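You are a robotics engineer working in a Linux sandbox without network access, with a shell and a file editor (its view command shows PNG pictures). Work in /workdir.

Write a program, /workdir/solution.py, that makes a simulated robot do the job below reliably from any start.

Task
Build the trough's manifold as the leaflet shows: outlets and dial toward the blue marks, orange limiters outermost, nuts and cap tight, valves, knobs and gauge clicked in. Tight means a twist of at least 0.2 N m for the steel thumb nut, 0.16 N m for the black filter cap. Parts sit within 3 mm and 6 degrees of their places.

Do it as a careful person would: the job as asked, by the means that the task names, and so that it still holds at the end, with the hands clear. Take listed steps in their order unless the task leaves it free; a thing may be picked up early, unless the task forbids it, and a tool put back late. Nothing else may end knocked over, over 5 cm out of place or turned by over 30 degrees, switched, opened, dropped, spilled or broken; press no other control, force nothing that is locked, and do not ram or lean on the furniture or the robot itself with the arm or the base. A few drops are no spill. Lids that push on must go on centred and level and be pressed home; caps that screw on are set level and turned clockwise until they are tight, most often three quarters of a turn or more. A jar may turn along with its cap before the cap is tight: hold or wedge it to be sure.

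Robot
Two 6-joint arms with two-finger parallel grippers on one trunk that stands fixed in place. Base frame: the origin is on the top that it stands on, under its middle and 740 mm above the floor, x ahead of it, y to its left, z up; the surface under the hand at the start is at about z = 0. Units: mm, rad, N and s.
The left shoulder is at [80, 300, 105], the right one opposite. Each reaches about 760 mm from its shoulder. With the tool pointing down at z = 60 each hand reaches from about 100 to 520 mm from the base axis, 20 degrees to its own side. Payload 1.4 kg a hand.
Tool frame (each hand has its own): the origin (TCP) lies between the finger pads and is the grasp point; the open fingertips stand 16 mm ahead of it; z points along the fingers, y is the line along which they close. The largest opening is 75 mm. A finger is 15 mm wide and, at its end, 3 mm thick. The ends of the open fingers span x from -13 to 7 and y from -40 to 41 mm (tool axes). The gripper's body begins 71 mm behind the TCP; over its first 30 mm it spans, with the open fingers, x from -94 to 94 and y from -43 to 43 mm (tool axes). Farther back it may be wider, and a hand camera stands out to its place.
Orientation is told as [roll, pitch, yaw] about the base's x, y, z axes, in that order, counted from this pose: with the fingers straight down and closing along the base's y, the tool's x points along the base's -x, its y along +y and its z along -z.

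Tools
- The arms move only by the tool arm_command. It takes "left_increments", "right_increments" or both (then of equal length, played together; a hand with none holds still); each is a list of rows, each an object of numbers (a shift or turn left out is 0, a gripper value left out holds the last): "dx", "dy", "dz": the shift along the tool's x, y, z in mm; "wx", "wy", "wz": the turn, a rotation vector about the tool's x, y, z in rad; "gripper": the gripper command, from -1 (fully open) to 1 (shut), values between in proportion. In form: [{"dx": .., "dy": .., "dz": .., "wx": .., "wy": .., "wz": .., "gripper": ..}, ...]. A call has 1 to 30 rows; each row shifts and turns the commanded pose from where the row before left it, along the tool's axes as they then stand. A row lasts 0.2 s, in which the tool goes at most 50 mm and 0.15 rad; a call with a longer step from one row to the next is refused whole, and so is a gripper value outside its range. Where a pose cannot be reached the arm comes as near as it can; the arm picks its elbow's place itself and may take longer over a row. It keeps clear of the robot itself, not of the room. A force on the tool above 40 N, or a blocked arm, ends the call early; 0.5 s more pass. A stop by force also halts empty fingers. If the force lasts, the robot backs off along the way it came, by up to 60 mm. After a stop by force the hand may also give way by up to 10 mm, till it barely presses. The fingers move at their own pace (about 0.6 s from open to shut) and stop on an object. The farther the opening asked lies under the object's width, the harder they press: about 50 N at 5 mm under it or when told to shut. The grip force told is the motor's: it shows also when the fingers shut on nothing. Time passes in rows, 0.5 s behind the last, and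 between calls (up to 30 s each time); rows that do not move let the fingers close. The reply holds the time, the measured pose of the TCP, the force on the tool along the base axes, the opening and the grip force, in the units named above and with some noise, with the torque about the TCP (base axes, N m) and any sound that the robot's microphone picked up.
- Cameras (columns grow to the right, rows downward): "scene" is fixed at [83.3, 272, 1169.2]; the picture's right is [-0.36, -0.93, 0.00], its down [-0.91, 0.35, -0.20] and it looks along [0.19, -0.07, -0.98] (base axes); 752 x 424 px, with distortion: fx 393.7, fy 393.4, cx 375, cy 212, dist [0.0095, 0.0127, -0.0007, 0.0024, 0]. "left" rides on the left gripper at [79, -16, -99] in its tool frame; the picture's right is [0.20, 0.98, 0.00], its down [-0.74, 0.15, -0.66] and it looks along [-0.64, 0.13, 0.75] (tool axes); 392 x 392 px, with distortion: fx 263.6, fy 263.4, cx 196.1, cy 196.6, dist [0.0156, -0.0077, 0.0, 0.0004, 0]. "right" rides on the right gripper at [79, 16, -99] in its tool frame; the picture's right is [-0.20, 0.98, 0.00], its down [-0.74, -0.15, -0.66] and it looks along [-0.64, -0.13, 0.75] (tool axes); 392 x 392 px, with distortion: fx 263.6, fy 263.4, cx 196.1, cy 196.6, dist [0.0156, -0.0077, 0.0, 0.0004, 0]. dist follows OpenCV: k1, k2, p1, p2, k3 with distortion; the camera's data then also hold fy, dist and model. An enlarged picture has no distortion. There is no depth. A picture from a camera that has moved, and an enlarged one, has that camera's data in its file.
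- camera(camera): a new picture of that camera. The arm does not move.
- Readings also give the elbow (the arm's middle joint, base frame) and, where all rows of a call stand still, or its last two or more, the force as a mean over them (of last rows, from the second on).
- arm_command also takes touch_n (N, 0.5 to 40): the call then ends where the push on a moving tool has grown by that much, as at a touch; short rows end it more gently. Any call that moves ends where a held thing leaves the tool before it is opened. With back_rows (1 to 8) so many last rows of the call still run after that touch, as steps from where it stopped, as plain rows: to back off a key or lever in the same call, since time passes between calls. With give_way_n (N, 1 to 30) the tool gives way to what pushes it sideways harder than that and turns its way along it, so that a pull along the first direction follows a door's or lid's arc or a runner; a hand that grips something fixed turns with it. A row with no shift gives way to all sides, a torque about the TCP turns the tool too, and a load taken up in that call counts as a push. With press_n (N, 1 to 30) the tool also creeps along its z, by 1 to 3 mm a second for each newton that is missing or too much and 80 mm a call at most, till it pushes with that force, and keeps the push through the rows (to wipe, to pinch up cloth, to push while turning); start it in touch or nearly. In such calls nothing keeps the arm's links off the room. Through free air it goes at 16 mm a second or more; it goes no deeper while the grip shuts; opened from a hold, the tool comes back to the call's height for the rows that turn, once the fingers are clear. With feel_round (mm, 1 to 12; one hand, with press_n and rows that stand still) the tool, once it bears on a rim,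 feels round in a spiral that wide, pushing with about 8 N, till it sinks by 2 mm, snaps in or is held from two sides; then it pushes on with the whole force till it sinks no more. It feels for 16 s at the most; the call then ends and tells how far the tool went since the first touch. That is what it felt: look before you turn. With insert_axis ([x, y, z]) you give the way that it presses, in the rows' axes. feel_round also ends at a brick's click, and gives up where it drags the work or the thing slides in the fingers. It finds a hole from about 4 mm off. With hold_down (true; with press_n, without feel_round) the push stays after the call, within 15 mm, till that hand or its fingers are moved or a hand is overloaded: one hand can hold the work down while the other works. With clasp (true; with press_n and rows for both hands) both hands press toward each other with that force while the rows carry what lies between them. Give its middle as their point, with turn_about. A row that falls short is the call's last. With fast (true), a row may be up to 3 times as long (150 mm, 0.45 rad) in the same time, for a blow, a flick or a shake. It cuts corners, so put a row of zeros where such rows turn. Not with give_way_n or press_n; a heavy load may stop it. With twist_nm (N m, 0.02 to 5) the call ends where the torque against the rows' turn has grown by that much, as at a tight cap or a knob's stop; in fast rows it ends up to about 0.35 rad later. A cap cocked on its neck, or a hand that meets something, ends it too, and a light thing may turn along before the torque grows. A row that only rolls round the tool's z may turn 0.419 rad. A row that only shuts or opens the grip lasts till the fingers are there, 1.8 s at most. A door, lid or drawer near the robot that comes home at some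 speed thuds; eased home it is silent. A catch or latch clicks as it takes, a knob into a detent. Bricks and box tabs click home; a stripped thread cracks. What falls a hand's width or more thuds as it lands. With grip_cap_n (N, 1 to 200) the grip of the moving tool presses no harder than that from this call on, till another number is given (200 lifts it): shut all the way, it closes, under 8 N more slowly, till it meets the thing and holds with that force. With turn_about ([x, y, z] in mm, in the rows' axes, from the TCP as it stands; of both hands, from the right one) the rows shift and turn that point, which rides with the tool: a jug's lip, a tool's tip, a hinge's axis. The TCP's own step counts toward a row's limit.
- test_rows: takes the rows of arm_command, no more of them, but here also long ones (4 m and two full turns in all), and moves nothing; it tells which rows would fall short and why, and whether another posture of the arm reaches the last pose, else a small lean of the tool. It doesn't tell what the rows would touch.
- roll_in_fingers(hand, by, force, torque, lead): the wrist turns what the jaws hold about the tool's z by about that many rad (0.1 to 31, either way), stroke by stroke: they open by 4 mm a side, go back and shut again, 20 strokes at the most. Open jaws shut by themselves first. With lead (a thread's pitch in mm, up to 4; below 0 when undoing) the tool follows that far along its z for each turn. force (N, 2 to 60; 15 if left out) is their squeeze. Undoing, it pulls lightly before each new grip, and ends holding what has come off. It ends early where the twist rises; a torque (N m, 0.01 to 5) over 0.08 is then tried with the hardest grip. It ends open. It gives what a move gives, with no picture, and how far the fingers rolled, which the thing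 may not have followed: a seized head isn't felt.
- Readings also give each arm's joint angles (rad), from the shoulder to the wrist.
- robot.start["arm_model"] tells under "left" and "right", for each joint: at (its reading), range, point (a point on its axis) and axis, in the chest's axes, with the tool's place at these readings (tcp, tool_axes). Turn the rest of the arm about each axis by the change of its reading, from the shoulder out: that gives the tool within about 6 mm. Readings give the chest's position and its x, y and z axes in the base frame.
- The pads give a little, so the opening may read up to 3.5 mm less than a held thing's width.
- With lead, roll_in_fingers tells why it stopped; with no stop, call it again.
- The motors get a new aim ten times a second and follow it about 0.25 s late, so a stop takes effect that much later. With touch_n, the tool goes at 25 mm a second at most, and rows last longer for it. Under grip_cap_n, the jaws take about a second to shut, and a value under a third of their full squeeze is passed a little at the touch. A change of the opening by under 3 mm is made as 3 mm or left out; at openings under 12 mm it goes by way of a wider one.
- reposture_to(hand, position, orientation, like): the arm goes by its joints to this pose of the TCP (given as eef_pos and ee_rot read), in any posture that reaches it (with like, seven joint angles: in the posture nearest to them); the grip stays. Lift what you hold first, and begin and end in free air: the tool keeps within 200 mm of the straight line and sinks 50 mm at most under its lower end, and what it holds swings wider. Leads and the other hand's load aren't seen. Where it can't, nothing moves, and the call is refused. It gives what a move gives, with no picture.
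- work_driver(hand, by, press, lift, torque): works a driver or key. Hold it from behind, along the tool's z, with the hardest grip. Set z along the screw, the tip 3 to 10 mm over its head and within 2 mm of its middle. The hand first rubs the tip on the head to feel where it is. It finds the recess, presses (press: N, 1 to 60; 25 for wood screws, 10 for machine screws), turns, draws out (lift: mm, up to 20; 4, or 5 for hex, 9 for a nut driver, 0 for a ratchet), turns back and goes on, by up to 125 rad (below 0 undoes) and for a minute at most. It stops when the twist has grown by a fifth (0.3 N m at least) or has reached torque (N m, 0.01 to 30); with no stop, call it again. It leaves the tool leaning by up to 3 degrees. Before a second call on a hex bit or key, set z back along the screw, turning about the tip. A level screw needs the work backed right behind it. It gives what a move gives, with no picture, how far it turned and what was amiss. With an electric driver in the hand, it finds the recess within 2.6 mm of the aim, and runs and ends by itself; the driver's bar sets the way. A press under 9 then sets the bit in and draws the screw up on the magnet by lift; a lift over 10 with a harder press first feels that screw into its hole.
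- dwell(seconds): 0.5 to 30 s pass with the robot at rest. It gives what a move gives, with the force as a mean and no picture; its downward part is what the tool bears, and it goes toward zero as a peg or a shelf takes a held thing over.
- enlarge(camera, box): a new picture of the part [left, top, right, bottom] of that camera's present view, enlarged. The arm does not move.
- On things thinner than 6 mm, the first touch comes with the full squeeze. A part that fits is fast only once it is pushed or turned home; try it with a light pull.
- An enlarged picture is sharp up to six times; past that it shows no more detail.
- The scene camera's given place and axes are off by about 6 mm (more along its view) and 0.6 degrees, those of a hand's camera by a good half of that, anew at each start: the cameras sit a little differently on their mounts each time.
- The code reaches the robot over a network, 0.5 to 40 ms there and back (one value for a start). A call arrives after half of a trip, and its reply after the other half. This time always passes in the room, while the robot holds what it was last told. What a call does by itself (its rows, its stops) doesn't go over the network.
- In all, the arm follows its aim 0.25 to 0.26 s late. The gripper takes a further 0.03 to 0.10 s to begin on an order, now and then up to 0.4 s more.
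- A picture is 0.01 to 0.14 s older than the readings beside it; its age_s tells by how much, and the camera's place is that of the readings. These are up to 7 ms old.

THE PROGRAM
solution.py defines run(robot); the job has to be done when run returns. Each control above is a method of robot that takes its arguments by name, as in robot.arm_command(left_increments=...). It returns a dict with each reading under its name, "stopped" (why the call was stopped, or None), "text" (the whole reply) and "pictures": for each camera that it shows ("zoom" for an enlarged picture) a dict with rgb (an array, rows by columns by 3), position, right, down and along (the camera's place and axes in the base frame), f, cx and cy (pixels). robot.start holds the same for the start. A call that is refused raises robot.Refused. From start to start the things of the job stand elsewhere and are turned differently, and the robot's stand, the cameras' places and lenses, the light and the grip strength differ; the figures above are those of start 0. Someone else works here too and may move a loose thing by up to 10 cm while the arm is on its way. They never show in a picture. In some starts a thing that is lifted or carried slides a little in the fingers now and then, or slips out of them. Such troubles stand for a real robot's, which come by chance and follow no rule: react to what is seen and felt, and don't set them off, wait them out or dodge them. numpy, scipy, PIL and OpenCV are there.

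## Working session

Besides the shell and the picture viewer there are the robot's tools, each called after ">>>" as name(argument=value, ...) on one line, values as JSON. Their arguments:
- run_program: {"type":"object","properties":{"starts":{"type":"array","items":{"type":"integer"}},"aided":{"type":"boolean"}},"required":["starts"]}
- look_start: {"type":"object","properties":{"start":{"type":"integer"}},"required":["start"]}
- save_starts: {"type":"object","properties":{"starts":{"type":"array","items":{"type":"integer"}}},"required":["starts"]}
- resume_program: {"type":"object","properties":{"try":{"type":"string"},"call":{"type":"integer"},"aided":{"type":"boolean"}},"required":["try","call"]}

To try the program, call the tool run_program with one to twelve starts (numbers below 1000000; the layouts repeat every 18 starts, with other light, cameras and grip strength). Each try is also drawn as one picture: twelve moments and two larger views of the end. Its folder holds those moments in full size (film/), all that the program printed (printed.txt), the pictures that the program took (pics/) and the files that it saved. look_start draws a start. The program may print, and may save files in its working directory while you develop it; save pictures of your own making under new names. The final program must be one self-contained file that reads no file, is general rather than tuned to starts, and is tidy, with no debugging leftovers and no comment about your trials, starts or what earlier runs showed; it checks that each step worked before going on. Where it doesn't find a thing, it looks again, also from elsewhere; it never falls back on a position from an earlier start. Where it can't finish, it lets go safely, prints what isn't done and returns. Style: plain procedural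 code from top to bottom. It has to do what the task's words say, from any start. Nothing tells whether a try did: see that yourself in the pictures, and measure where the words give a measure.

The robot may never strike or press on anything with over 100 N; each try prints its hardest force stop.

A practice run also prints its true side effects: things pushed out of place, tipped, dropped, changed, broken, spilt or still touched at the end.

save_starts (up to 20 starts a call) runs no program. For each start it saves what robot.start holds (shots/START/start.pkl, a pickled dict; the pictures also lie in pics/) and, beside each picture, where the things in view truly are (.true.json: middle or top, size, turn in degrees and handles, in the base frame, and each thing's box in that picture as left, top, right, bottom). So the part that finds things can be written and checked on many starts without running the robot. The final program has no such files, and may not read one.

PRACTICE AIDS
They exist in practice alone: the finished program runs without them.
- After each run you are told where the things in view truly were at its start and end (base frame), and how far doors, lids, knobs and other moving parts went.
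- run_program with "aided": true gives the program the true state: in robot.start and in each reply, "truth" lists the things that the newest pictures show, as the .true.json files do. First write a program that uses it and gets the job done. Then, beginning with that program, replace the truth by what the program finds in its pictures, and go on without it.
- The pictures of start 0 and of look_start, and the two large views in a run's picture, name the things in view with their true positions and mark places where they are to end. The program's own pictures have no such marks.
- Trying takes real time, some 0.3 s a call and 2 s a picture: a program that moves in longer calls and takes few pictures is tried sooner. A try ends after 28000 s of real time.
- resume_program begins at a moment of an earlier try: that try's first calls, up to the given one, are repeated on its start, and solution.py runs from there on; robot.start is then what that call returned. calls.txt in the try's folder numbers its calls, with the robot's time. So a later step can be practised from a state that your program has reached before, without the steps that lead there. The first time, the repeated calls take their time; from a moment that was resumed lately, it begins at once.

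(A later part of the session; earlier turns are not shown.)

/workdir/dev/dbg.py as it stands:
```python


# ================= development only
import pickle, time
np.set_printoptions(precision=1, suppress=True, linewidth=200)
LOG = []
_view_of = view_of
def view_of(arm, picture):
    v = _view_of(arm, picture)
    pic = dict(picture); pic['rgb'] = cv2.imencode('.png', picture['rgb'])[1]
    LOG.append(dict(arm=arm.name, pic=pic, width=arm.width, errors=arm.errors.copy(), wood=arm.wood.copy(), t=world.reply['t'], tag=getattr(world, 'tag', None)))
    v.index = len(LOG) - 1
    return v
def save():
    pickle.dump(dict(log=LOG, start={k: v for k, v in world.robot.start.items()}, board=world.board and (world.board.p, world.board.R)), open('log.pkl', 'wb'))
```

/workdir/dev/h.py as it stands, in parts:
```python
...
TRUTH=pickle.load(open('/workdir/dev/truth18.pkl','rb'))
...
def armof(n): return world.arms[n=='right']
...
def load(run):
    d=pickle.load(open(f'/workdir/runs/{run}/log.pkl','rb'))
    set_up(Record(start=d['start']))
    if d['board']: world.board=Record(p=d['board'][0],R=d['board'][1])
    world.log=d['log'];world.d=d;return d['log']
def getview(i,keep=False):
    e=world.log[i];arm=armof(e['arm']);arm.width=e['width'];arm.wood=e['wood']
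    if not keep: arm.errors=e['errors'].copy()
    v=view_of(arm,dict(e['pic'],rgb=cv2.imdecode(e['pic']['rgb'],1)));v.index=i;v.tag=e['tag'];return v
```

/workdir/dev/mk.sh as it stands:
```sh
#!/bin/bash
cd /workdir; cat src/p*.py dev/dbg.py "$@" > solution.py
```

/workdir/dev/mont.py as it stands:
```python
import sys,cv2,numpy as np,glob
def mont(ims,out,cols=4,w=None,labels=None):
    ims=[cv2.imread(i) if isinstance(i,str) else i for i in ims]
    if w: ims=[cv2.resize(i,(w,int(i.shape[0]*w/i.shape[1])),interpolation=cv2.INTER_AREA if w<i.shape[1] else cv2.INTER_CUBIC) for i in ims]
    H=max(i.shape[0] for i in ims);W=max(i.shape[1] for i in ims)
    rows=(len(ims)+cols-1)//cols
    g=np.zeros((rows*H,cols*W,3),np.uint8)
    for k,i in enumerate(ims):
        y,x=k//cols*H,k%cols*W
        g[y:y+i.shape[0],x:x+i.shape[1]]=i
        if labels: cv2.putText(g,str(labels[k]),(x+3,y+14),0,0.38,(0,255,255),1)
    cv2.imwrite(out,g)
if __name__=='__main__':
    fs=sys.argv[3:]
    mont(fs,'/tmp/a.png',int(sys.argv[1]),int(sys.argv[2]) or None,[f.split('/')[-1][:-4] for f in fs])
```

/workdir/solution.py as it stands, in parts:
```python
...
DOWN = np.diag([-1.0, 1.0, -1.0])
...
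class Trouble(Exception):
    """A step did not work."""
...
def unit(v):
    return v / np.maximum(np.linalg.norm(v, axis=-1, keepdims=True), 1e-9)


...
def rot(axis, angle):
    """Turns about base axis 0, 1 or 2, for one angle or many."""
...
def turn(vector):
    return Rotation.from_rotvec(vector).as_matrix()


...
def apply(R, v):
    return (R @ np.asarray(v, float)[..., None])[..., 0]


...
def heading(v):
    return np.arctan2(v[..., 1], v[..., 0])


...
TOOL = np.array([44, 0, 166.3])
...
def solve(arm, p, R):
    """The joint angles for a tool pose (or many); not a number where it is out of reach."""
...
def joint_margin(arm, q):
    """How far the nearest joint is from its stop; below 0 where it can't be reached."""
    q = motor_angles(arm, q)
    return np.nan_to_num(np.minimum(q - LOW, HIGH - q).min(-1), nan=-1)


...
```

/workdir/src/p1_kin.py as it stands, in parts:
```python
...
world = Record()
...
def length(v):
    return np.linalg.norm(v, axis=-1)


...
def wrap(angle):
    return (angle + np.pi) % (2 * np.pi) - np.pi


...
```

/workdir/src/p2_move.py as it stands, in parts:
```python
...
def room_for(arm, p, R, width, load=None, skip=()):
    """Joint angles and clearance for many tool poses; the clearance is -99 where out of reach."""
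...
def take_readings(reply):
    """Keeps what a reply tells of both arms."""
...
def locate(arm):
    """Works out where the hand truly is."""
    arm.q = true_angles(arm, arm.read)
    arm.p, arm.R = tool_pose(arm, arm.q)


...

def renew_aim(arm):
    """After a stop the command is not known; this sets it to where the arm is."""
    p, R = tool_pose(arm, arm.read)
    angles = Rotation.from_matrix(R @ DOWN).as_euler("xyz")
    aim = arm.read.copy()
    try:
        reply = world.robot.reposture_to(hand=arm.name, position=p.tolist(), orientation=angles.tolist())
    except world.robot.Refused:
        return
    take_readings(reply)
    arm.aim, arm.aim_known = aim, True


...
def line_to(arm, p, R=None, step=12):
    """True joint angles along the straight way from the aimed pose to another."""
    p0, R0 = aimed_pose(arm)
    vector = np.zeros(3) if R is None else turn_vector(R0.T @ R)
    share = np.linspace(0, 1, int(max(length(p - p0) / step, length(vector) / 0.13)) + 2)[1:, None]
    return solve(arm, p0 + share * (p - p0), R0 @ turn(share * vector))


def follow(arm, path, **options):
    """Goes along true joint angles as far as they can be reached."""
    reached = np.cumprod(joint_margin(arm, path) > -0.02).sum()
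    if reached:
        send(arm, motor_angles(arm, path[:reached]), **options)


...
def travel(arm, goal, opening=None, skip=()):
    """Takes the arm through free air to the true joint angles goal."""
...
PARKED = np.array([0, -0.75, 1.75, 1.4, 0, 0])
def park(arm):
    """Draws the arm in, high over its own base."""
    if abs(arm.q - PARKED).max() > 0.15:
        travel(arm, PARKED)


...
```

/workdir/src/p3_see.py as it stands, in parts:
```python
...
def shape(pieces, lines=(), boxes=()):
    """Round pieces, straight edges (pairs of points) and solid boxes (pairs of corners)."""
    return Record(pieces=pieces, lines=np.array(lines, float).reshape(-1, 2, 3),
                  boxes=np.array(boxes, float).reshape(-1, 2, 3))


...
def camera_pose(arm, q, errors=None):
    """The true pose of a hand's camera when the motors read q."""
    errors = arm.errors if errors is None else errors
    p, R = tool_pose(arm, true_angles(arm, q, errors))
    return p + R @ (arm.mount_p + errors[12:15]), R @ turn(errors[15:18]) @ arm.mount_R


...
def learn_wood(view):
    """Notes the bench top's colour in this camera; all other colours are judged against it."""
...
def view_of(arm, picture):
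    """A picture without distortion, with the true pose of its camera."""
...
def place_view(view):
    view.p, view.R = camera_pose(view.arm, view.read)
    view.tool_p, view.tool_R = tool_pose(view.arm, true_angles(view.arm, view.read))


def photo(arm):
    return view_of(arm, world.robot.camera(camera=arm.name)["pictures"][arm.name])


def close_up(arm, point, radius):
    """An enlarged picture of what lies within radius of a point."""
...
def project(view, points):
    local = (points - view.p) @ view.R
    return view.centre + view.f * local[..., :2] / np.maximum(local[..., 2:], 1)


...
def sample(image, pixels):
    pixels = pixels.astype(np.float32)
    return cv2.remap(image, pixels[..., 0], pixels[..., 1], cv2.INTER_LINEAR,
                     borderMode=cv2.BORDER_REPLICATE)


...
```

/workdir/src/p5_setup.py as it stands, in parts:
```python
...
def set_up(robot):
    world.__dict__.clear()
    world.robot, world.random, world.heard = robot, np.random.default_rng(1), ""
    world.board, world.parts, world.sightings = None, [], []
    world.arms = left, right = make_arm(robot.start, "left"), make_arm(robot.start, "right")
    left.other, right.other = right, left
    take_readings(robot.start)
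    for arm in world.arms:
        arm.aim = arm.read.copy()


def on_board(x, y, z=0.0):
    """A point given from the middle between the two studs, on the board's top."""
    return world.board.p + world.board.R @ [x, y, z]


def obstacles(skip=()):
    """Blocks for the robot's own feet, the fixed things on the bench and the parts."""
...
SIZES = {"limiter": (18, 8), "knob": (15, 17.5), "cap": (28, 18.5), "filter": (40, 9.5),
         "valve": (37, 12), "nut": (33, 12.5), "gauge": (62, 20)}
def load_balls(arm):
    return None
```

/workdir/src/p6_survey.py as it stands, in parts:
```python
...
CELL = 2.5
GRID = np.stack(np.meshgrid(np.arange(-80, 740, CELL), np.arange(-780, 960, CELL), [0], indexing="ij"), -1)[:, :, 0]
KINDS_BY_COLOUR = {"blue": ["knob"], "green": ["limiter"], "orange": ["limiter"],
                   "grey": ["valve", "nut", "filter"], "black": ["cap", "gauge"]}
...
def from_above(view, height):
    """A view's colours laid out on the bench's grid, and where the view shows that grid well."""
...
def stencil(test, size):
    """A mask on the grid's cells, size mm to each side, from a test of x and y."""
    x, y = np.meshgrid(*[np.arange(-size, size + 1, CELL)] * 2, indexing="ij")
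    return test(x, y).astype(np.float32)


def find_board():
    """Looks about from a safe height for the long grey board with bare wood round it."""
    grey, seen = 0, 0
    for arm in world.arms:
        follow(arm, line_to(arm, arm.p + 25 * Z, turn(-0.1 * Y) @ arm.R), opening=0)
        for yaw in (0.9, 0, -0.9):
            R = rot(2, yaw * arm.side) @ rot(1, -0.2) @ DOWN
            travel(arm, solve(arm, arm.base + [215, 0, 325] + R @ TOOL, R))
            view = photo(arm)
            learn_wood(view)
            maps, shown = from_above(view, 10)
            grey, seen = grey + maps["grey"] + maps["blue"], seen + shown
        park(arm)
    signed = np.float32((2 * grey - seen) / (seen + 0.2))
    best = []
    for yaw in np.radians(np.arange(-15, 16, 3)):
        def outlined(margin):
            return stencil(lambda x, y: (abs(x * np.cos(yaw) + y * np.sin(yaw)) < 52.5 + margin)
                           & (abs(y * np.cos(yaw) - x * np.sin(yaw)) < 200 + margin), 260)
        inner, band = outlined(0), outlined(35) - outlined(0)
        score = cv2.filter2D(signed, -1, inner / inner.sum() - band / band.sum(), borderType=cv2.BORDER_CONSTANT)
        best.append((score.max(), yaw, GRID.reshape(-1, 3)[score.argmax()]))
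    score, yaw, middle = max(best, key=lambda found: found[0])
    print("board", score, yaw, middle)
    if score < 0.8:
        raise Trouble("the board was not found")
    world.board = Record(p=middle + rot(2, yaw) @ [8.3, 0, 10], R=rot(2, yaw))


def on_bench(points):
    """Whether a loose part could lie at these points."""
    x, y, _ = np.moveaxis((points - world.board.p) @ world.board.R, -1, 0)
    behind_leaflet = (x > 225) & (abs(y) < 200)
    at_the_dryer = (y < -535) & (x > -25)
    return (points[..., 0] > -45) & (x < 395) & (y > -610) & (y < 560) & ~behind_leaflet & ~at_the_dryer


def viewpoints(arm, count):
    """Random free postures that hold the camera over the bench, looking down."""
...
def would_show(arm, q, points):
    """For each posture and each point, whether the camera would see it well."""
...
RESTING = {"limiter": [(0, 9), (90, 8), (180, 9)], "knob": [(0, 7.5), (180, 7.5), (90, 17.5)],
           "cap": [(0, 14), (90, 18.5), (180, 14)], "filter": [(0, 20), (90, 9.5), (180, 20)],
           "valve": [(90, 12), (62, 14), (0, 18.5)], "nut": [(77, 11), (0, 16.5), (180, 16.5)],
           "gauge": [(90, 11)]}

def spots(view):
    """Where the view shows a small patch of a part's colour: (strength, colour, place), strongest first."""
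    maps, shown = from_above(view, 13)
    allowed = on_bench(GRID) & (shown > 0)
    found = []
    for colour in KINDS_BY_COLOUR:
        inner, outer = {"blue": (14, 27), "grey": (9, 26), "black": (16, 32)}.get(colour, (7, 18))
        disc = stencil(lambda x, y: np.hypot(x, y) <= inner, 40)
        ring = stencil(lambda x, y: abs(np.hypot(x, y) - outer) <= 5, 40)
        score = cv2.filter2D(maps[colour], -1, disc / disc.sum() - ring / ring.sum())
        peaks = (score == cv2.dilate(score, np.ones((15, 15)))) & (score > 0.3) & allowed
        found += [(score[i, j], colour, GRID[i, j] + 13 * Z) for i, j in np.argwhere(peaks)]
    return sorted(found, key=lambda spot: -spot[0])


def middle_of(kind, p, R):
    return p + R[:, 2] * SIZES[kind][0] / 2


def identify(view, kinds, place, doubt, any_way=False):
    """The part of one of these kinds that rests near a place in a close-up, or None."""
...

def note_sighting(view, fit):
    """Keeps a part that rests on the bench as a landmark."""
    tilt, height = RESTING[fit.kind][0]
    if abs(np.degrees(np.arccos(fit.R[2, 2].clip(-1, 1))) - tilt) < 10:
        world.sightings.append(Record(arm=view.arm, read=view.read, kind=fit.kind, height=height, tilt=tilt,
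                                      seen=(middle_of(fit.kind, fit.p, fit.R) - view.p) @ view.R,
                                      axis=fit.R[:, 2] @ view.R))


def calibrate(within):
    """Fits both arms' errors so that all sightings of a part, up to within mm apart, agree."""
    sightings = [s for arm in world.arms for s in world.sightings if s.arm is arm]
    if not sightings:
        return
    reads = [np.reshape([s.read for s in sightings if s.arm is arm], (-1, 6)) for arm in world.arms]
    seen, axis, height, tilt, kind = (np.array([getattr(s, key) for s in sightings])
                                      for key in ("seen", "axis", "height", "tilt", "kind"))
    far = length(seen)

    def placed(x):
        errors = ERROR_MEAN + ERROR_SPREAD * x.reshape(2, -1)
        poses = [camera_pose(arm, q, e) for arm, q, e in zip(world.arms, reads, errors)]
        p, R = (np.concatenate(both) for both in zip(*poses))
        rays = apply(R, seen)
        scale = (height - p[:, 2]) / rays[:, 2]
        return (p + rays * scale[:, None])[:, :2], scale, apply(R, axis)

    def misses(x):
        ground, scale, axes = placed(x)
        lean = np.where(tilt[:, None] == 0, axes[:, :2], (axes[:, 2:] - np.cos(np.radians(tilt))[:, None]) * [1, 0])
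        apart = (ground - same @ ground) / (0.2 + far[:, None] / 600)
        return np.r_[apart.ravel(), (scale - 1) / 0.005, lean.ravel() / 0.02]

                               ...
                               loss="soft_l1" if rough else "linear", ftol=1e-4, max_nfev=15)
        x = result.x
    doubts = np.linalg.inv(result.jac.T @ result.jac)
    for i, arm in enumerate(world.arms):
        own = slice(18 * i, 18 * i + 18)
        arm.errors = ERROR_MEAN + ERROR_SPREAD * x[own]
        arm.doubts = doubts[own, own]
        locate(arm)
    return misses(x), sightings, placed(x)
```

View /tmp/a.png

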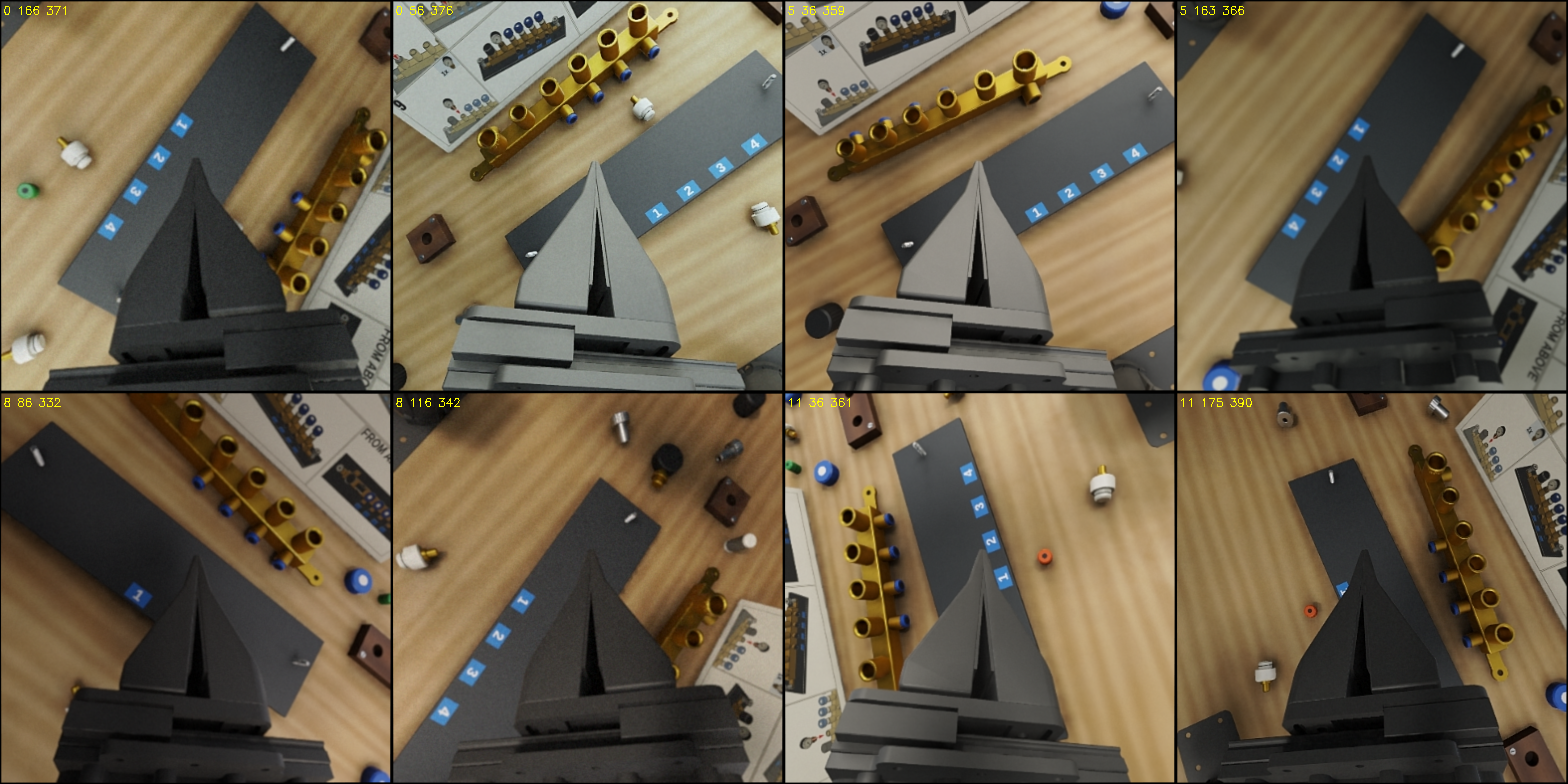

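```bash
cd /workdir && python3 - <<'E'
s=open('src/p6_survey.py').read()
s=s.replace('''    print("board", score, yaw, middle)\n''','')
a=s.index('def spots(view)');b=s.index('def middle_of')
s=s[:a]+'''def spots(view):
    """Where the view shows a small patch of a part's colour: (strength, colour, place), strongest first."""
    maps, shown = from_above(view, 13)
    allowed = on_bench(GRID) & (shown > 0)
    found = []
    for colour in KINDS_BY_COLOUR:
        inner, outer = {"blue": (14, 27), "grey": (9, 26), "black": (16, 32)}.get(colour, (7, 18))
        disc = stencil(lambda x, y: np.hypot(x, y) <= inner, 40)
        sides = []
        for way in np.arange(6) * np.pi / 3:
            arc = stencil(lambda x, y: (abs(np.hypot(x, y) - outer) <= 5) & (abs(wrap(np.arctan2(y, x) - way)) < 0.6), 40)
            sides.append(cv2.filter2D(maps[colour], -1, arc / arc.sum()))
        score = cv2.filter2D(maps[colour], -1, disc / disc.sum()) - np.sort(sides, 0)[-3:].mean(0)
        peaks = (score == cv2.dilate(score, np.ones((15, 15)))) & (score > 0.22) & allowed
        found += [(score[i, j], colour, GRID[i, j] + 13 * Z) for i, j in np.argwhere(peaks)]
    return sorted(found, key=lambda spot: -spot[0])


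'''+s[b:]
open('src/p6_survey.py','w').write(s)
E
cat > /tmp/a.py <<'E'
exec(open('/workdir/dev/h.py').read())
KN={'mesh filter':'filter','flow limiter':'limiter','thumb nut':'nut','filter cap':'cap','valve head':'valve','valve knob':'knob','gauge':'gauge'}
for s in (0,1,5,8,11,17):
    log=load(f'013_start{s}');F=pickle.load(open(f'/tmp/fits{s}.pkl','rb'))
    if s==0: print(type(F),len(F),[type(x) for x in F][:3])
    T=[(k,np.array(t['centre'])) for t in TRUTH[s] for n,k in KN.items() if n in t['name']]
    hit={i:[] for i in range(len(T))};false=[];t0=time.time()
    for i,e in enumerate(log):
        if e['tag'] and e['tag'][0]=='survey':
            v=getview(i)
            for sc,col,pl in spots(v):
                d=[(length((c-pl)[:2]),j) for j,(k,c) in enumerate(T) if k in KINDS_BY_COLOUR[col]]
                if d and min(d)[0]<38: hit[min(d)[1]].append(round(float(sc),1))
                else: false.append((col,round(float(sc),1)))
    print(s,'%.1fs'%(time.time()-t0),[(T[i][0],len(h),max(h+[0])) for i,h in hit.items()]);print('   false',len(false),{c:sum(1 for f in false if f[0]==c) for c in KINDS_BY_COLOUR})
E
OMP_NUM_THREADS=1 python3 /tmp/a.py
```

```text
<class 'tuple'> 2 [<class 'list'>, <class 'list'>]
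0 7.7s [('filter', 2, 1.0), ('limiter', 4, 0.9), ('limiter', 10, 1.0), ('limiter', 5, 1.0), ('limiter', 4, 1.0), ('nut', 6, 0.9), ('nut', 2, 0.9), ('cap', 2, 1.0), ('valve', 7, 0.9), ('knob', 21, 0.8), ('valve', 3, 0.9), ('knob', 4, 0.7), ('valve', 6, 1.0), ('knob', 5, 0.6), ('valve', 5, 0.9)]
   false 310 {'blue': 60, 'green': 0, 'orange': 2, 'grey': 200, 'black': 48}
1 7.4s [('limiter', 5, 1.0), ('limiter', 4, 1.0), ('limiter', 7, 1.0), ('limiter', 3, 1.0), ('nut', 1, 0.7), ('nut', 2, 0.8), ('cap', 2, 0.9), ('valve', 7, 1.0), ('knob', 5, 0.7), ('valve', 5, 1.0), ('knob', 4, 0.6), ('valve', 5, 1.0), ('valve', 6, 0.8), ('knob', 6, 0.6), ('gauge', 3, 1.0)]
   false 287 {'blue': 25, 'green': 0, 'orange': 0, 'grey': 204, 'black': 58}
5 7.4s [('filter', 2, 0.9), ('limiter', 3, 0.8), ('limiter', 7, 1.0), ('limiter', 4, 0.9), ('limiter', 5, 1.0), ('nut', 1, 0.8), ('valve', 6, 1.0), ('knob', 15, 0.7), ('valve', 5, 1.0), ('knob', 7, 0.7), ('valve', 7, 1.0), ('knob', 12, 0.7), ('valve', 6, 1.0), ('knob', 12, 0.7), ('gauge', 4, 1.0)]
   false 336 {'blue': 30, 'green': 0, 'orange': 0, 'grey': 239, 'black': 67}
8 7.7s [('limiter', 4, 1.0), ('limiter', 6, 1.0), ('limiter', 12, 1.0), ('limiter', 6, 1.0), ('nut', 5, 0.9), ('nut', 4, 0.9), ('cap', 3, 1.0), ('valve', 3, 1.0), ('knob', 16, 0.8), ('valve', 3, 1.0), ('valve', 8, 1.0), ('knob', 12, 0.8), ('valve', 10, 1.0), ('knob', 11, 0.8), ('gauge', 4, 1.0)]
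   false 353 {'blue': 46, 'green': 0, 'orange': 12, 'grey': 229, 'black': 66}
11 7.9s [('filter', 5, 1.0), ('limiter', 6, 1.0), ('limiter', 6, 1.0), ('limiter', 4, 1.0), ('nut', 5, 1.0), ('cap', 11, 1.0), ('valve', 7, 1.0), ('knob', 7, 0.8), ('valve', 4, 1.0), ('knob', 3, 0.8), ('knob', 12, 0.9), ('valve', 4, 1.0), ('knob', 19, 0.9), ('gauge', 5, 1.0)]
   false 344 {'blue': 25, 'green': 0, 'orange': 14, 'grey': 246, 'black': 59}
17 8.0s [('filter', 5, 1.0), ('limiter', 4, 1.0), ('limiter', 4, 1.0), ('limiter', 1, 0.9), ('limiter', 1, 0.4), ('nut', 5, 0.9), ('nut', 5, 1.0), ('cap', 6, 1.0), ('valve', 4, 1.0), ('knob', 1, 0.7), ('valve', 1, 0.5), ('knob', 1, 0.6), ('valve', 2, 1.0), ('knob', 13, 0.7), ('valve', 1, 0.6)]
   false 352 {'blue': 36, 'green': 3, 'orange': 8, 'grey': 245, 'black': 60}
```

```bash
cd /workdir && cat > /tmp/a.py <<'E'
exec(open('/workdir/dev/h.py').read())
ims=[]
for s in (0,8,11,17):
    log=load(f'013_start{s}')
    T=[np.array(t['centre']) for t in TRUTH[s]]
    im=np.full((GRID.shape[0],GRID.shape[1],3),255,np.uint8);im[on_bench(GRID)]=(200,225,235)
    def px(p): return (int((p[1]+780)/CELL),int((p[0]+80)/CELL))
    for b in obstacles(): cv2.line(im,px(b[:2]),px(b[2:4]),(170,190,170),max(1,int(2*b[4]/CELL)))
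    for c in T: cv2.circle(im,px(c),7,(0,0,255),1)
    for i,e in enumerate(log):
        if e['tag'] and e['tag'][0]=='survey':
            v=getview(i)
            for sc,col,pl in spots(v):
                cv2.circle(im,px(pl),1+int(sc>.45)+int(sc>.7),dict(blue=(255,0,0),green=(0,200,0),orange=(0,120,255),grey=(110,110,110),black=(160,0,160))[col],-1)
    ims.append(im[::-1,::-1].copy())
mont(ims,'/tmp/a.png',2)
E
OMP_NUM_THREADS=1 python3 /tmp/a.py
```

```text
(no output)
```

View /tmp/a.png

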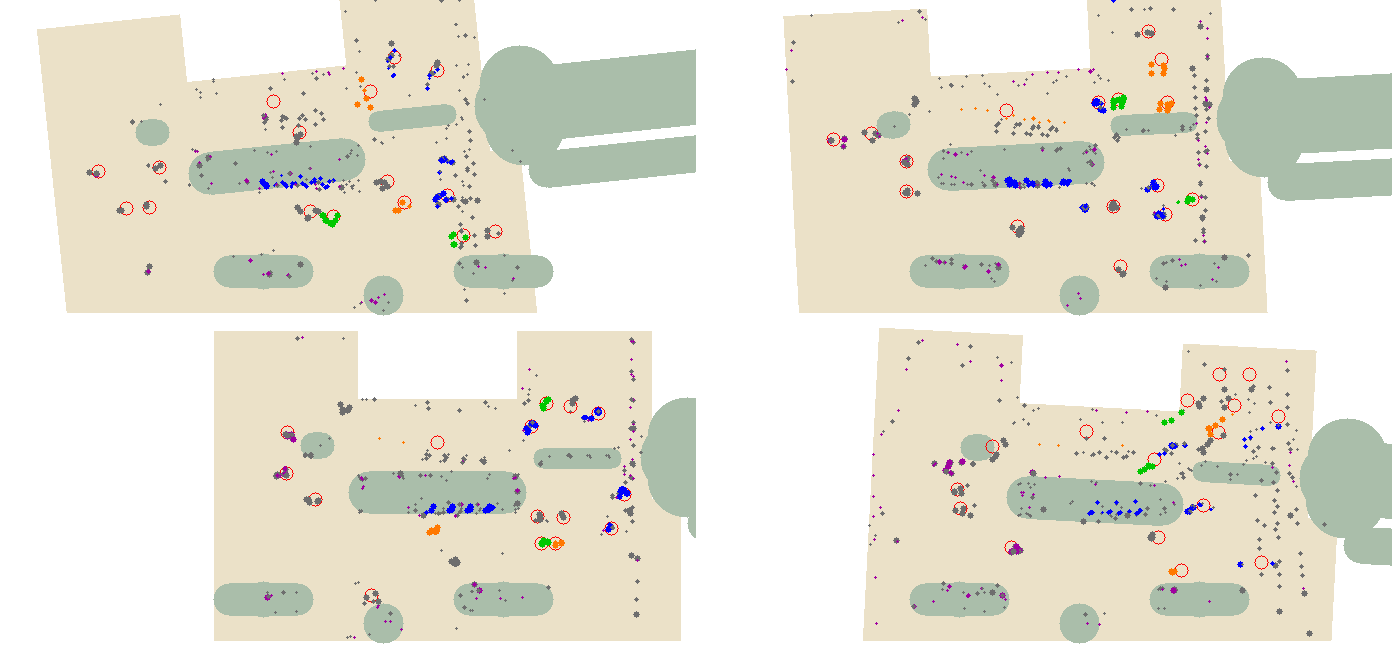

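```bash
cd /workdir && cat > /tmp/a.py <<'E'
exec(open('/workdir/dev/h.py').read())
ims=[]
def ortho(v,c,h,sx,sy,k=3):
    x,y=np.meshgrid(np.arange(sx,-sx,-1/k),np.arange(sy,-sy,-1/k),indexing='ij')
    P=np.dstack([x+c[0],y+c[1],0*x+h]);return sample(v.rgb,project(v,P))[:,:,::-1].copy()
for s in (0,5,8,11):
    log=load(f'013_start{s}');F=pickle.load(open(f'/tmp/fits{s}.pkl','rb'))
    t=[t for t in TRUTH[s] if 'pipe' in t['name']][0];c=np.array(t['centre'])
    for a,e in zip(world.arms,F[1]): a.errors=e
    cand=[]
    for i,e in enumerate(log):
        if e['tag'] and e['tag'][0]=='spot':
            pl=e['tag'][2]
            if abs(pl[0]-c[0])<50 and abs(pl[1]-c[1])<200: cand.append(i)
    print(s,cand)
    ims+=[getview(i,True).rgb[:,:,::-1] for i in cand[:3]]
mont(ims[:8],'/tmp/a.png',4)
E
OMP_NUM_THREADS=1 python3 /tmp/a.py
```

```text
0 [17, 54, 72, 123, 164, 165, 202]
5 [108, 111]
8 []
11 [11, 15, 19, 100, 103, 104]
```

```bash
cd /workdir && python3 - <<'E'
s=open('src/p6_survey.py').read()
s=s.replace("(score > 0.22) & allowed","(score > 0.42) & allowed")
s=s.replace("    allowed = on_bench(GRID) & (shown > 0)\n","""    allowed = on_bench(GRID) & (shown > 0)
    for arm in world.arms:
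        allowed &= (abs(GRID - arm.base)[..., :2] > [30, 90]).any(-1)
""")
a=s.index('def find_board');b=s.index('def on_bench')
s=s[:a]+'''def find_bar(colours, height, half_size, yaws):
    """The place and yaw at which a bar of these colours best fits the photos so far, and how well."""
    coloured, seen = 0, 0
    for view in world.photos:
        place_view(view)
        maps, shown = from_above(view, height)
        coloured, seen = coloured + sum(maps[colour] for colour in colours), seen + shown
    signed = np.float32((2 * coloured - seen) / (seen + 0.2))
    best = []
    for yaw in np.radians(yaws):
        def outlined(margin):
            return stencil(lambda x, y: (abs(x * np.cos(yaw) + y * np.sin(yaw)) < half_size[0] + margin)
                           & (abs(y * np.cos(yaw) - x * np.sin(yaw)) < half_size[1] + margin), 260)
        inner, band = outlined(0), outlined(35) - outlined(0)
        score = cv2.filter2D(signed, -1, inner / inner.sum() - band / band.sum(), borderType=cv2.BORDER_CONSTANT)
        best.append((score.max(), GRID.reshape(-1, 3)[score.argmax()], rot(2, yaw)))
    return max(best, key=lambda found: found[0])


def find_board():
    """The long grey board with bare wood round it."""
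    score, middle, R = find_bar(["grey", "blue"], 10, (52.5, 200), np.arange(-15, 16, 1.5))
    if score < 0.7:
        raise Trouble("the board was not found")
    world.board = Record(p=middle + R @ [8.3, 0, 10], R=R)


def first_look():
    """Looks about from a safe height."""
    for arm in world.arms:
        follow(arm, line_to(arm, arm.p + 25 * Z, turn(-0.1 * Y) @ arm.R), opening=0)
        for yaw in (0.9, 0, -0.9):
            R = rot(2, yaw * arm.side) @ rot(1, -0.2) @ DOWN
            travel(arm, solve(arm, arm.base + [215, 0, 325] + R @ TOOL, R))
            world.photos.append(photo(arm))
        park(arm)
    find_board()


'''+s[b:]
a=s.index('def note_sighting');b=s.index('def calibrate')
s=s[:a]+'''def is_clear(fit):
    return fit.share > 0.55 and fit.colour > 0.3 and fit.count > 45


def tilt_of(R):
    return np.degrees(np.arccos(R[2, 2].clip(-1, 1)))


def note_sighting(view, fit, colour):
    """Keeps a part that was seen resting on the bench."""
    tilt, height = min(RESTING[fit.kind], key=lambda rest: abs(rest[0] - tilt_of(fit.R)))
    world.sightings.append(Record(
        arm=view.arm, read=view.read, kind=fit.kind, colour=colour, height=height, tilt=tilt,
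        landmark=tilt == RESTING[fit.kind][0][0] and abs(tilt - tilt_of(fit.R)) < 10,
        seen=(middle_of(fit.kind, fit.p, fit.R) - view.p) @ view.R, R=view.R.T @ fit.R,
        weight=fit.share * (0.5 + fit.colour) * fit.count ** 0.5))


def sighted_pose(sighting):
    """Where a sighting puts its part, by what is now known of the arm."""
    eye, axes = camera_pose(sighting.arm, sighting.read)
    ray, R = axes @ sighting.seen, axes @ sighting.R
    return eye + ray * (sighting.height - eye[2]) / ray[2] - R[:, 2] * SIZES[sighting.kind][0] / 2, R


'''+s[b:]
s=s.replace("if s.arm is arm]\n    if not sightings","if s.arm is arm and s.landmark]\n    if not sightings")
s=s.replace('''    seen, axis, height, tilt, kind = (np.array([getattr(s, key) for s in sightings])
                                      for key in ("seen", "axis", "height", "tilt", "kind"))
''','''    seen, seen_axes, height, tilt, kind = (np.array([getattr(s, key) for s in sightings])
                                           for key in ("seen", "R", "height", "tilt", "kind"))
''').replace("scale, apply(R, axis)","scale, apply(R, seen_axes[..., 2])")
s=s.replace("    return misses(x), sightings, placed(x)\n","")
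s+='''

# ---------------------------------------------------------------- finding all parts

NEEDED = {("nut", "grey"): 2, ("filter", "grey"): 1, ("cap", "black"): 1, ("limiter", "orange"): 2,
          ("limiter", "green"): 2, ("valve", "grey"): 4, ("knob", "blue"): 4, ("gauge", "black"): 1}


def is_practised(arm):
    return sum(s.arm is arm and s.landmark for s in world.sightings) >= 10


def look_about(arm, any_way=False):
    """Takes a photo, and a close-up of each spot in it that may be a part."""
    view = photo(arm)
    world.photos.append(view)
    doubt = 5 if is_practised(arm) else 20
    for _, colour, place in spots(view)[:10]:
        close = close_up(arm, place, 38)
        fit = identify(close, KINDS_BY_COLOUR[colour], place, doubt, any_way)
        if is_clear(fit):
            note_sighting(close, fit, colour)


def sweep(arm, cells, count, any_way=False):
    """Looks at these points of the bench from up to count postures."""
    park(arm.other)
    q = viewpoints(arm, 12000)
    shows, wanted, chosen = would_show(arm, q, cells), np.ones(len(cells)), []
    for _ in range(count):
        best = (shows @ wanted).argmax()
        if shows[best].any():
            chosen.append(q[best])
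            wanted[shows[best]] *= 0.25
            shows[best] = False
    while chosen:
        goal = chosen.pop(int(np.argmin([abs(posture - arm.q).max() for posture in chosen])))
        try:
            travel(arm, goal, opening=0)
        except Trouble:
            continue
        rest(0.5)
        look_about(arm, any_way)
        calibrate(22)


def gather_parts():
    """Joins the sightings into parts, the best attested first."""
    poses = [sighted_pose(s) for s in world.sightings]
    middles = np.reshape([middle_of(s.kind, *pose) for s, pose in zip(world.sightings, poses)], (-1, 3))
    labels = [(s.kind, s.colour) for s in world.sightings]
    weights = np.array([s.weight for s in world.sightings])
    apart = length(middles[:, None] - middles)
    support = ((apart < 8) & np.array([[a == b for a in labels] for b in labels])) @ weights
    world.parts, taken = [part for part in world.parts if part.kind == "pipe"], []
    for i in np.lexsort((-weights, -support.round(3))):
        if (apart[i, taken] > 17).all():
            taken.append(i)
            if sum((part.kind, part.colour) == labels[i] for part in world.parts) < NEEDED[labels[i]]:
                world.parts.append(Record(kind=labels[i][0], colour=labels[i][1], p=poses[i][0], R=poses[i][1],
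                                          placed=False, support=support[i]))


def survey():
    """Finds the board and the parts, and learns the arms' errors on the way."""
    first_look()
    for count in (10, 6, 6):
        for arm in world.arms:
            cells = GRID[4::10, 4::10].reshape(-1, 3)
            sweep(arm, cells[on_bench(cells)] + 10 * Z, count)
            find_board()
        gather_parts()
        if len(world.parts) == sum(NEEDED.values()):
            break


def look_at(point, distance=200, arms=None, from_way=None):
    """Brings a hand's camera to where it has a free look at a point. Returns that arm."""
    count, options = 1500, []
    for arm in arms or world.arms:
        uniform = world.random.uniform
        R = rot(2, uniform(-np.pi, np.pi, count)) @ rot(1, uniform(-0.8, 0.4, count))
        R = R @ rot(0, uniform(-0.6, 0.6, count)) @ DOWN
        rays = unit(apply(R @ arm.mount_R, uniform([-0.3, -0.5, 1], [0.3, -0.25, 1], (count, 3))))
        far = distance * np.exp(abs(world.random.normal(0, 0.35, count)))
        q, gap = room_for(arm, point - rays * far[:, None] - R @ arm.mount_p, R, arm.width, load_balls(arm))
        costs = far / distance + 0.15 * abs(q - arm.q).max(1) + (0.5 if abs(arm.q - PARKED).max() < 0.2 else 0)
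        costs += length(rays + (Z if from_way is None else from_way))
        free = np.flatnonzero((gap > 20) & (joint_margin(arm, q) > 0.04) & (rays[:, 2] < -0.55))
        free = free[would_show(arm, q[free], point[None])[:, 0]]
        options += [(costs[i], arm, q[i]) for i in free]
    for _, arm, q in sorted(options, key=lambda option: option[0])[:8]:
        try:
            park(arm.other)
            travel(arm, q)
        except Trouble:
            continue
        rest(0.5)
        return arm
    raise Trouble("no camera can get a look at a place")
'''
open('src/p6_survey.py','w').write(s)
s=open('src/p5_setup.py').read()
s=s.replace("world.board, world.parts, world.sightings = None, [], []","world.board, world.parts, world.sightings, world.photos = None, [], [], []")
open('src/p5_setup.py','w').write(s)
s=open('src/p3_see.py').read()
s=s.replace('''    return view_of(arm, world.robot.camera(camera=arm.name)["pictures"][arm.name])''','''    view = view_of(arm, world.robot.camera(camera=arm.name)["pictures"][arm.name])
    learn_wood(view)
    return view''')
open('src/p3_see.py','w').write(s)
s=open('src/p2_move.py').read()
s=s.replace('''def renew_aim(arm):''','''def rest(seconds):
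    take_readings(world.robot.dwell(seconds=seconds))


def renew_aim(arm):''')
open('src/p2_move.py','w').write(s)
s=open('dev/dbg.py').read()
s=s[:s.index('def save')]+'''def state():
    return dict(board=world.board and (world.board.p, world.board.R), errors=[a.errors for a in world.arms], wood=[a.wood for a in world.arms],
        doubts=[getattr(a, 'doubts', None) for a in world.arms], parts=[dict(vars(p)) for p in world.parts],
        sightings=[dict(vars(s), arm=s.arm.name) for s in world.sightings])
def save():
    pickle.dump(dict(state(), log=LOG, start={k: v for k, v in world.robot.start.items()}), open('log.pkl', 'wb'))
'''
open('dev/dbg.py','w').write(s)
E
cat > dev/e3.py <<'E'
def run(robot):
    set_up(robot)
    try:
        t0=time.process_time()
        survey()
        print(len(world.parts), 'parts', len(world.sightings), 'sightings', world.reply['t'], time.process_time()-t0)
        sc, mid, R = find_bar(["brass"], 30, (15, 165), np.arange(-90, 90, 2))
        print('pipe', sc, mid, heading(R[:, 0]))
        world.parts.append(Record(kind='pipe', colour='brass', p=mid, R=R, placed=False))
        for name, pt, r in [('pipe', mid + R @ [0, y, z], 50) for y, z in ((160, 10), (95, 30), (0, 30), (-100, 30), (-160, 10))] + [('stud', on_board(0, y, 10), 35) for y in (175, -175)] + [('marks', on_board(-48, -52), 90), ('h1', on_board(110, 300), 45), ('h4', on_board(79, -350), 110)]:
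            for way in (unit(Z - 0.7 * X), unit(Z + 0.6 * Y)):
                try: arm = look_at(pt, 200, from_way=way)
                except Trouble as e: print(name, e); continue
                world.tag = (name, pt, 'photo'); photo(arm)
                world.tag = (name, pt, 'zoom'); close_up(arm, pt, r)
    finally:
        save()
E
dev/mk.sh dev/e3.py && python3 -c "import ast;ast.parse(open('solution.py').read())"
```

```text
(no output)
```

>>> run_program(starts=[0,17,5])

```text
start 0: the program ran to its end; ended at 214 s after 299 calls; force stops 0; side effects: none; picture: runs/014_start0/film.png
truly, at the start (base frame, mm): brass manifold pipe middle [487.0, 276.0, 27.0], turned -89.0 degrees; mesh filter middle [218.0, 644.0, 20.0], turned 132.0 degrees; orange flow limiter middle [511.0, 34.0, 9.0], turned 4.0 degrees; green flow limiter middle [199.0, 125.0, 9.0], turned 92.0 degrees; green flow limiter middle [152.0, -199.0, 9.0], turned -82.0 degrees; orange flow limiter middle [233.0, -52.0, 9.0], turned 38.0 degrees; steel thumb nut middle [320.0, 562.0, 11.0], turned 80.0 degrees; steel thumb nut middle [222.0, 587.0, 11.0], turned 164.0 degrees; black filter cap middle [311.0, 714.0, 14.0], turned 152.0 degrees; white valve head middle [409.0, 210.0, 12.0], turned -177.0 degrees; blue valve knob middle [250.0, -158.0, 8.0], turned -70.0 degrees; white valve head middle [162.0, -280.0, 12.0], turned -141.0 degrees; blue valve knob middle [596.0, -27.0, 8.0], turned -4.0 degrees; white valve head middle [211.0, 183.0, 12.0], turned -10.0 degrees; blue valve knob middle [563.0, -135.0, 8.0], turned -134.0 degrees; white valve head middle [285.0, -9.0, 12.0], turned 51.0 degrees
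truly, at the end (base frame, mm): brass manifold pipe middle [487.0, 276.0, 27.0], turned -89.0 degrees; mesh filter middle [218.0, 644.0, 20.0], turned 132.0 degrees; orange flow limiter middle [511.0, 34.0, 9.0], turned 4.0 degrees; green flow limiter middle [199.0, 125.0, 9.0], turned 92.0 degrees; green flow limiter middle [152.0, -199.0, 9.0], turned -82.0 degrees; orange flow limiter middle [233.0, -52.0, 9.0], turned 38.0 degrees; steel thumb nut middle [320.0, 562.0, 11.0], turned 80.0 degrees; steel thumb nut middle [222.0, 587.0, 11.0], turned 164.0 degrees; black filter cap middle [311.0, 714.0, 14.0], turned 152.0 degrees; white valve head middle [409.0, 210.0, 12.0], turned -177.0 degrees; blue valve knob middle [250.0, -158.0, 8.0], turned -70.0 degrees; white valve head middle [162.0, -280.0, 12.0], turned -141.0 degrees; blue valve knob middle [596.0, -27.0, 8.0], turned -4.0 degrees; white valve head middle [211.0, 183.0, 12.0], turned -10.0 degrees; blue valve knob middle [563.0, -135.0, 8.0], turned -134.0 degrees; white valve head middle [285.0, -9.0, 12.0], turned 51.0 degrees
17 parts 65 sightings 139.7 46.043922902999995
pipe 1.1585748 [472.5 250.    0. ] -0.03490658503988659

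start 17: the program ran to its end; ended at 217 s after 318 calls; force stops 0; side effects: none; picture: runs/014_start17/film.png
truly, at the start (base frame, mm): brass manifold pipe middle [481.0, -16.0, 27.0], turned -91.0 degrees; mesh filter middle [337.0, 307.0, 20.0], turned -67.0 degrees; orange flow limiter middle [134.0, -254.0, 9.0], turned 131.0 degrees; green flow limiter middle [410.0, -187.0, 9.0], turned -164.0 degrees; green flow limiter middle [559.0, -268.0, 9.0], turned -54.0 degrees; orange flow limiter middle [546.0, -386.0, 9.0], turned 75.0 degrees; steel thumb nut middle [443.0, 219.0, 11.0], turned 157.0 degrees; steel thumb nut middle [288.0, 299.0, 11.0], turned -98.0 degrees; black filter cap middle [190.0, 170.0, 14.0], turned 4.0 degrees; white valve head middle [216.0, -197.0, 12.0], turned 3.0 degrees; blue valve knob middle [518.0, -497.0, 8.0], turned -63.0 degrees; white valve head middle [624.0, -349.0, 12.0], turned -168.0 degrees; blue valve knob middle [154.0, -455.0, 8.0], turned -81.0 degrees; white valve head middle [478.0, -346.0, 12.0], turned -103.0 degrees; blue valve knob middle [296.0, -310.0, 8.0], turned -40.0 degrees; white valve head middle [623.0, -424.0, 12.0], turned 159.0 degrees
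truly, at the end (base frame, mm): brass manifold pipe middle [481.0, -16.0, 27.0], turned -91.0 degrees; mesh filter middle [337.0, 307.0, 20.0], turned -67.0 degrees; orange flow limiter middle [134.0, -254.0, 9.0], turned 131.0 degrees; green flow limiter middle [410.0, -187.0, 9.0], turned -164.0 degrees; green flow limiter middle [559.0, -268.0, 9.0], turned -54.0 degrees; orange flow limiter middle [546.0, -386.0, 9.0], turned 75.0 degrees; steel thumb nut middle [443.0, 219.0, 11.0], turned 157.0 degrees; steel thumb nut middle [288.0, 299.0, 11.0], turned -98.0 degrees; black filter cap middle [190.0, 170.0, 14.0], turned 4.0 degrees; white valve head middle [216.0, -197.0, 12.0], turned 3.0 degrees; blue valve knob middle [518.0, -497.0, 8.0], turned -63.0 degrees; white valve head middle [624.0, -349.0, 12.0], turned -168.0 degrees; blue valve knob middle [154.0, -455.0, 8.0], turned -81.0 degrees; white valve head middle [478.0, -346.0, 12.0], turned -103.0 degrees; blue valve knob middle [296.0, -310.0, 8.0], turned -40.0 degrees; white valve head middle [623.0, -424.0, 12.0], turned 159.0 degrees
17 parts 79 sightings 146.0 54.986909437
pipe 1.2559172 [480.   -7.5   0. ] -0.03490658503988659

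start 5: the program ran to its end; ended at 409 s after 616 calls; force stops 0; side effects: none; picture: runs/014_start5/film.png
truly, at the start (base frame, mm): brass manifold pipe middle [460.0, 314.0, 27.0], turned 83.0 degrees; mesh filter middle [480.0, 620.0, 20.0], turned 171.0 degrees; orange flow limiter middle [598.0, -35.0, 9.0], turned -139.0 degrees; green flow limiter middle [108.0, -60.0, 9.0], turned -30.0 degrees; green flow limiter middle [593.0, -97.0, 9.0], turned -48.0 degrees; orange flow limiter middle [474.0, -198.0, 9.0], turned -108.0 degrees; steel thumb nut middle [344.0, 729.0, 11.0], turned 62.0 degrees; white valve head middle [148.0, 117.0, 12.0], turned -66.0 degrees; blue valve knob middle [266.0, -139.0, 8.0], turned 139.0 degrees; white valve head middle [230.0, -29.0, 12.0], turned 180.0 degrees; blue valve knob middle [75.0, 119.0, 8.0], turned -161.0 degrees; white valve head middle [379.0, -171.0, 15.0], turned -168.0 degrees; blue valve knob middle [468.0, 42.0, 8.0], turned 26.0 degrees; white valve head middle [481.0, -70.0, 12.0], turned -115.0 degrees; blue valve knob middle [315.0, -41.0, 8.0], turned 144.0 degrees; pressure gauge middle [226.0, 560.0, 11.0], turned 180.0 degrees
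truly, at the end (base frame, mm): brass manifold pipe middle [460.0, 314.0, 27.0], turned 83.0 degrees; orange flow limiter middle [598.0, -35.0, 9.0], turned -139.0 degrees; green flow limiter middle [108.0, -60.0, 9.0], turned -30.0 degrees; green flow limiter middle [593.0, -97.0, 9.0], turned -48.0 degrees; orange flow limiter middle [474.0, -198.0, 9.0], turned -108.0 degrees; steel thumb nut middle [344.0, 729.0, 11.0], turned 62.0 degrees; black filter cap middle [309.0, 584.0, 14.0], turned -6.0 degrees; white valve head middle [148.0, 117.0, 12.0], turned -66.0 degrees; white valve head middle [230.0, -29.0, 12.0], turned 180.0 degrees; blue valve knob middle [75.0, 119.0, 8.0], turned -161.0 degrees; blue valve knob middle [468.0, 42.0, 8.0], turned 26.0 degrees; white valve head middle [481.0, -70.0, 12.0], turned -115.0 degrees; pressure gauge middle [226.0, 560.0, 11.0], turned 180.0 degrees; air nozzle middle [255.0, -410.0, 21.0], turned -90.0 degrees; white dryer cover middle [415.0, -365.0, 56.0], turned -90.0 degrees; manifold board middle [327.0, 260.0, 18.0], turned -90.0 degrees
16 parts 161 sightings 329.9 122.655143942
pipe 1.3008834 [447.5 297.5   0. ] -0.17453292519943295
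```

```bash
cd /workdir && python3 - <<'E'
s=open('dev/h.py').read()
s=s.replace("    world.log=d['log'];world.d=d;return d['log']","""    if 'errors' in d:
        for a,e,w,db in zip(world.arms,d['errors'],d['wood'],d['doubts']): a.errors=e.copy();a.wood=w;a.doubts=db;locate(a)
        world.parts=[Record(**p) for p in d['parts']];world.sightings=[Record(**dict(x,arm=armof(x['arm']))) for x in d['sightings']]
    world.log=d['log'];world.d=d;return d['log']""")
s+='''
KN={'mesh filter':'filter','flow limiter':'limiter','thumb nut':'nut','filter cap':'cap','valve head':'valve','valve knob':'knob','gauge':'gauge'}
def truth_of(s): return [(k,np.array(t['centre']),t) for t in TRUTH[s%18] for n,k in KN.items() if n in t['name']]
'''
open('dev/h.py','w').write(s)
E
cat > /tmp/a.py <<'E'
exec(open('/workdir/dev/h.py').read())
for s in (0,17,5):
    log=load(f'014_start{s}');T=truth_of(s);out=[]
    for p in world.parts:
        if p.kind=='pipe': continue
        m=middle_of(p.kind,p.p,p.R);d=min(((c-m)[:2] for k,c,t in T if k==p.kind),key=length,default=np.array([99,99]))
        out.append(f"{p.kind[:3]} {p.support:.0f} ({d[0]:.0f},{d[1]:.0f})")
    print(s,'; '.join(out));print([ (a.errors[:6]*1000).round() for a in world.arms], world.board.p, heading(world.board.R[:,0]))
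log=load('014_start0')
ims=[getview(i,True).rgb[:,:,::-1] for i,e in enumerate(log) if e['tag'] and e['tag'][2]=='zoom']
mont(ims[:12],'/tmp/a.png',4);mont(ims[12:],'/tmp/b.png',4)
E
OMP_NUM_THREADS=1 python3 /tmp/a.py
```

```text
0 kno 141 (-83,13); lim 77 (5,1); kno 60 (7,5); lim 58 (8,6); val 49 (5,3); val 46 (4,1); lim 45 (5,5); kno 41 (6,9); lim 35 (5,7); val 29 (4,6); cap 27 (-5,-1); val 26 (10,6); nut 22 (-1,-2); fil 19 (-4,-3); kno 13 (7,8); gau 10 (99,99); nut 9 (-3,-2)
[array([ -6.,   6., -15.,   9.,  19.,  93.]), array([ 11.,  12., -21.,  46.,  70., -45.])] [330.8 257.5  10. ] 0.0
17 gau 97 (99,99); cap 85 (-10,-4); kno 54 (-13,-4); val 53 (-11,-3); kno 53 (-181,-64); lim 50 (-11,-5); kno 49 (-11,-4); val 45 (-11,-3); nut 44 (-10,-5); nut 42 (-10,-5); fil 38 (-10,-3); lim 38 (-12,-3); lim 34 (-12,-7); lim 34 (-11,-5); kno 26 (-12,-2); val 23 (-11,-4); val 22 (-10,-4)
[array([ -1., -14.,   5., -50., -27.,  26.]), array([  8., -20.,  -8., -54., -10.,  29.])] [345.8 -35.   10. ] 0.0
5 kno 370 (5,5); kno 247 (6,2); kno 204 (6,5); gau 165 (0,-2); lim 128 (7,2); val 111 (5,3); val 100 (6,3); val 100 (4,5); cap 99 (99,99); lim 79 (7,5); kno 76 (5,4); lim 63 (6,9); lim 63 (6,9); nut 60 (114,256); fil 56 (-1,1); nut 26 (-0,-3)
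[array([-13.,   2., -16.,  19., -17.,  -3.]), array([ -2.,  -2., -19.,  33.,  20., -34.])] [330.8 257.5  10. ] 0.0
```

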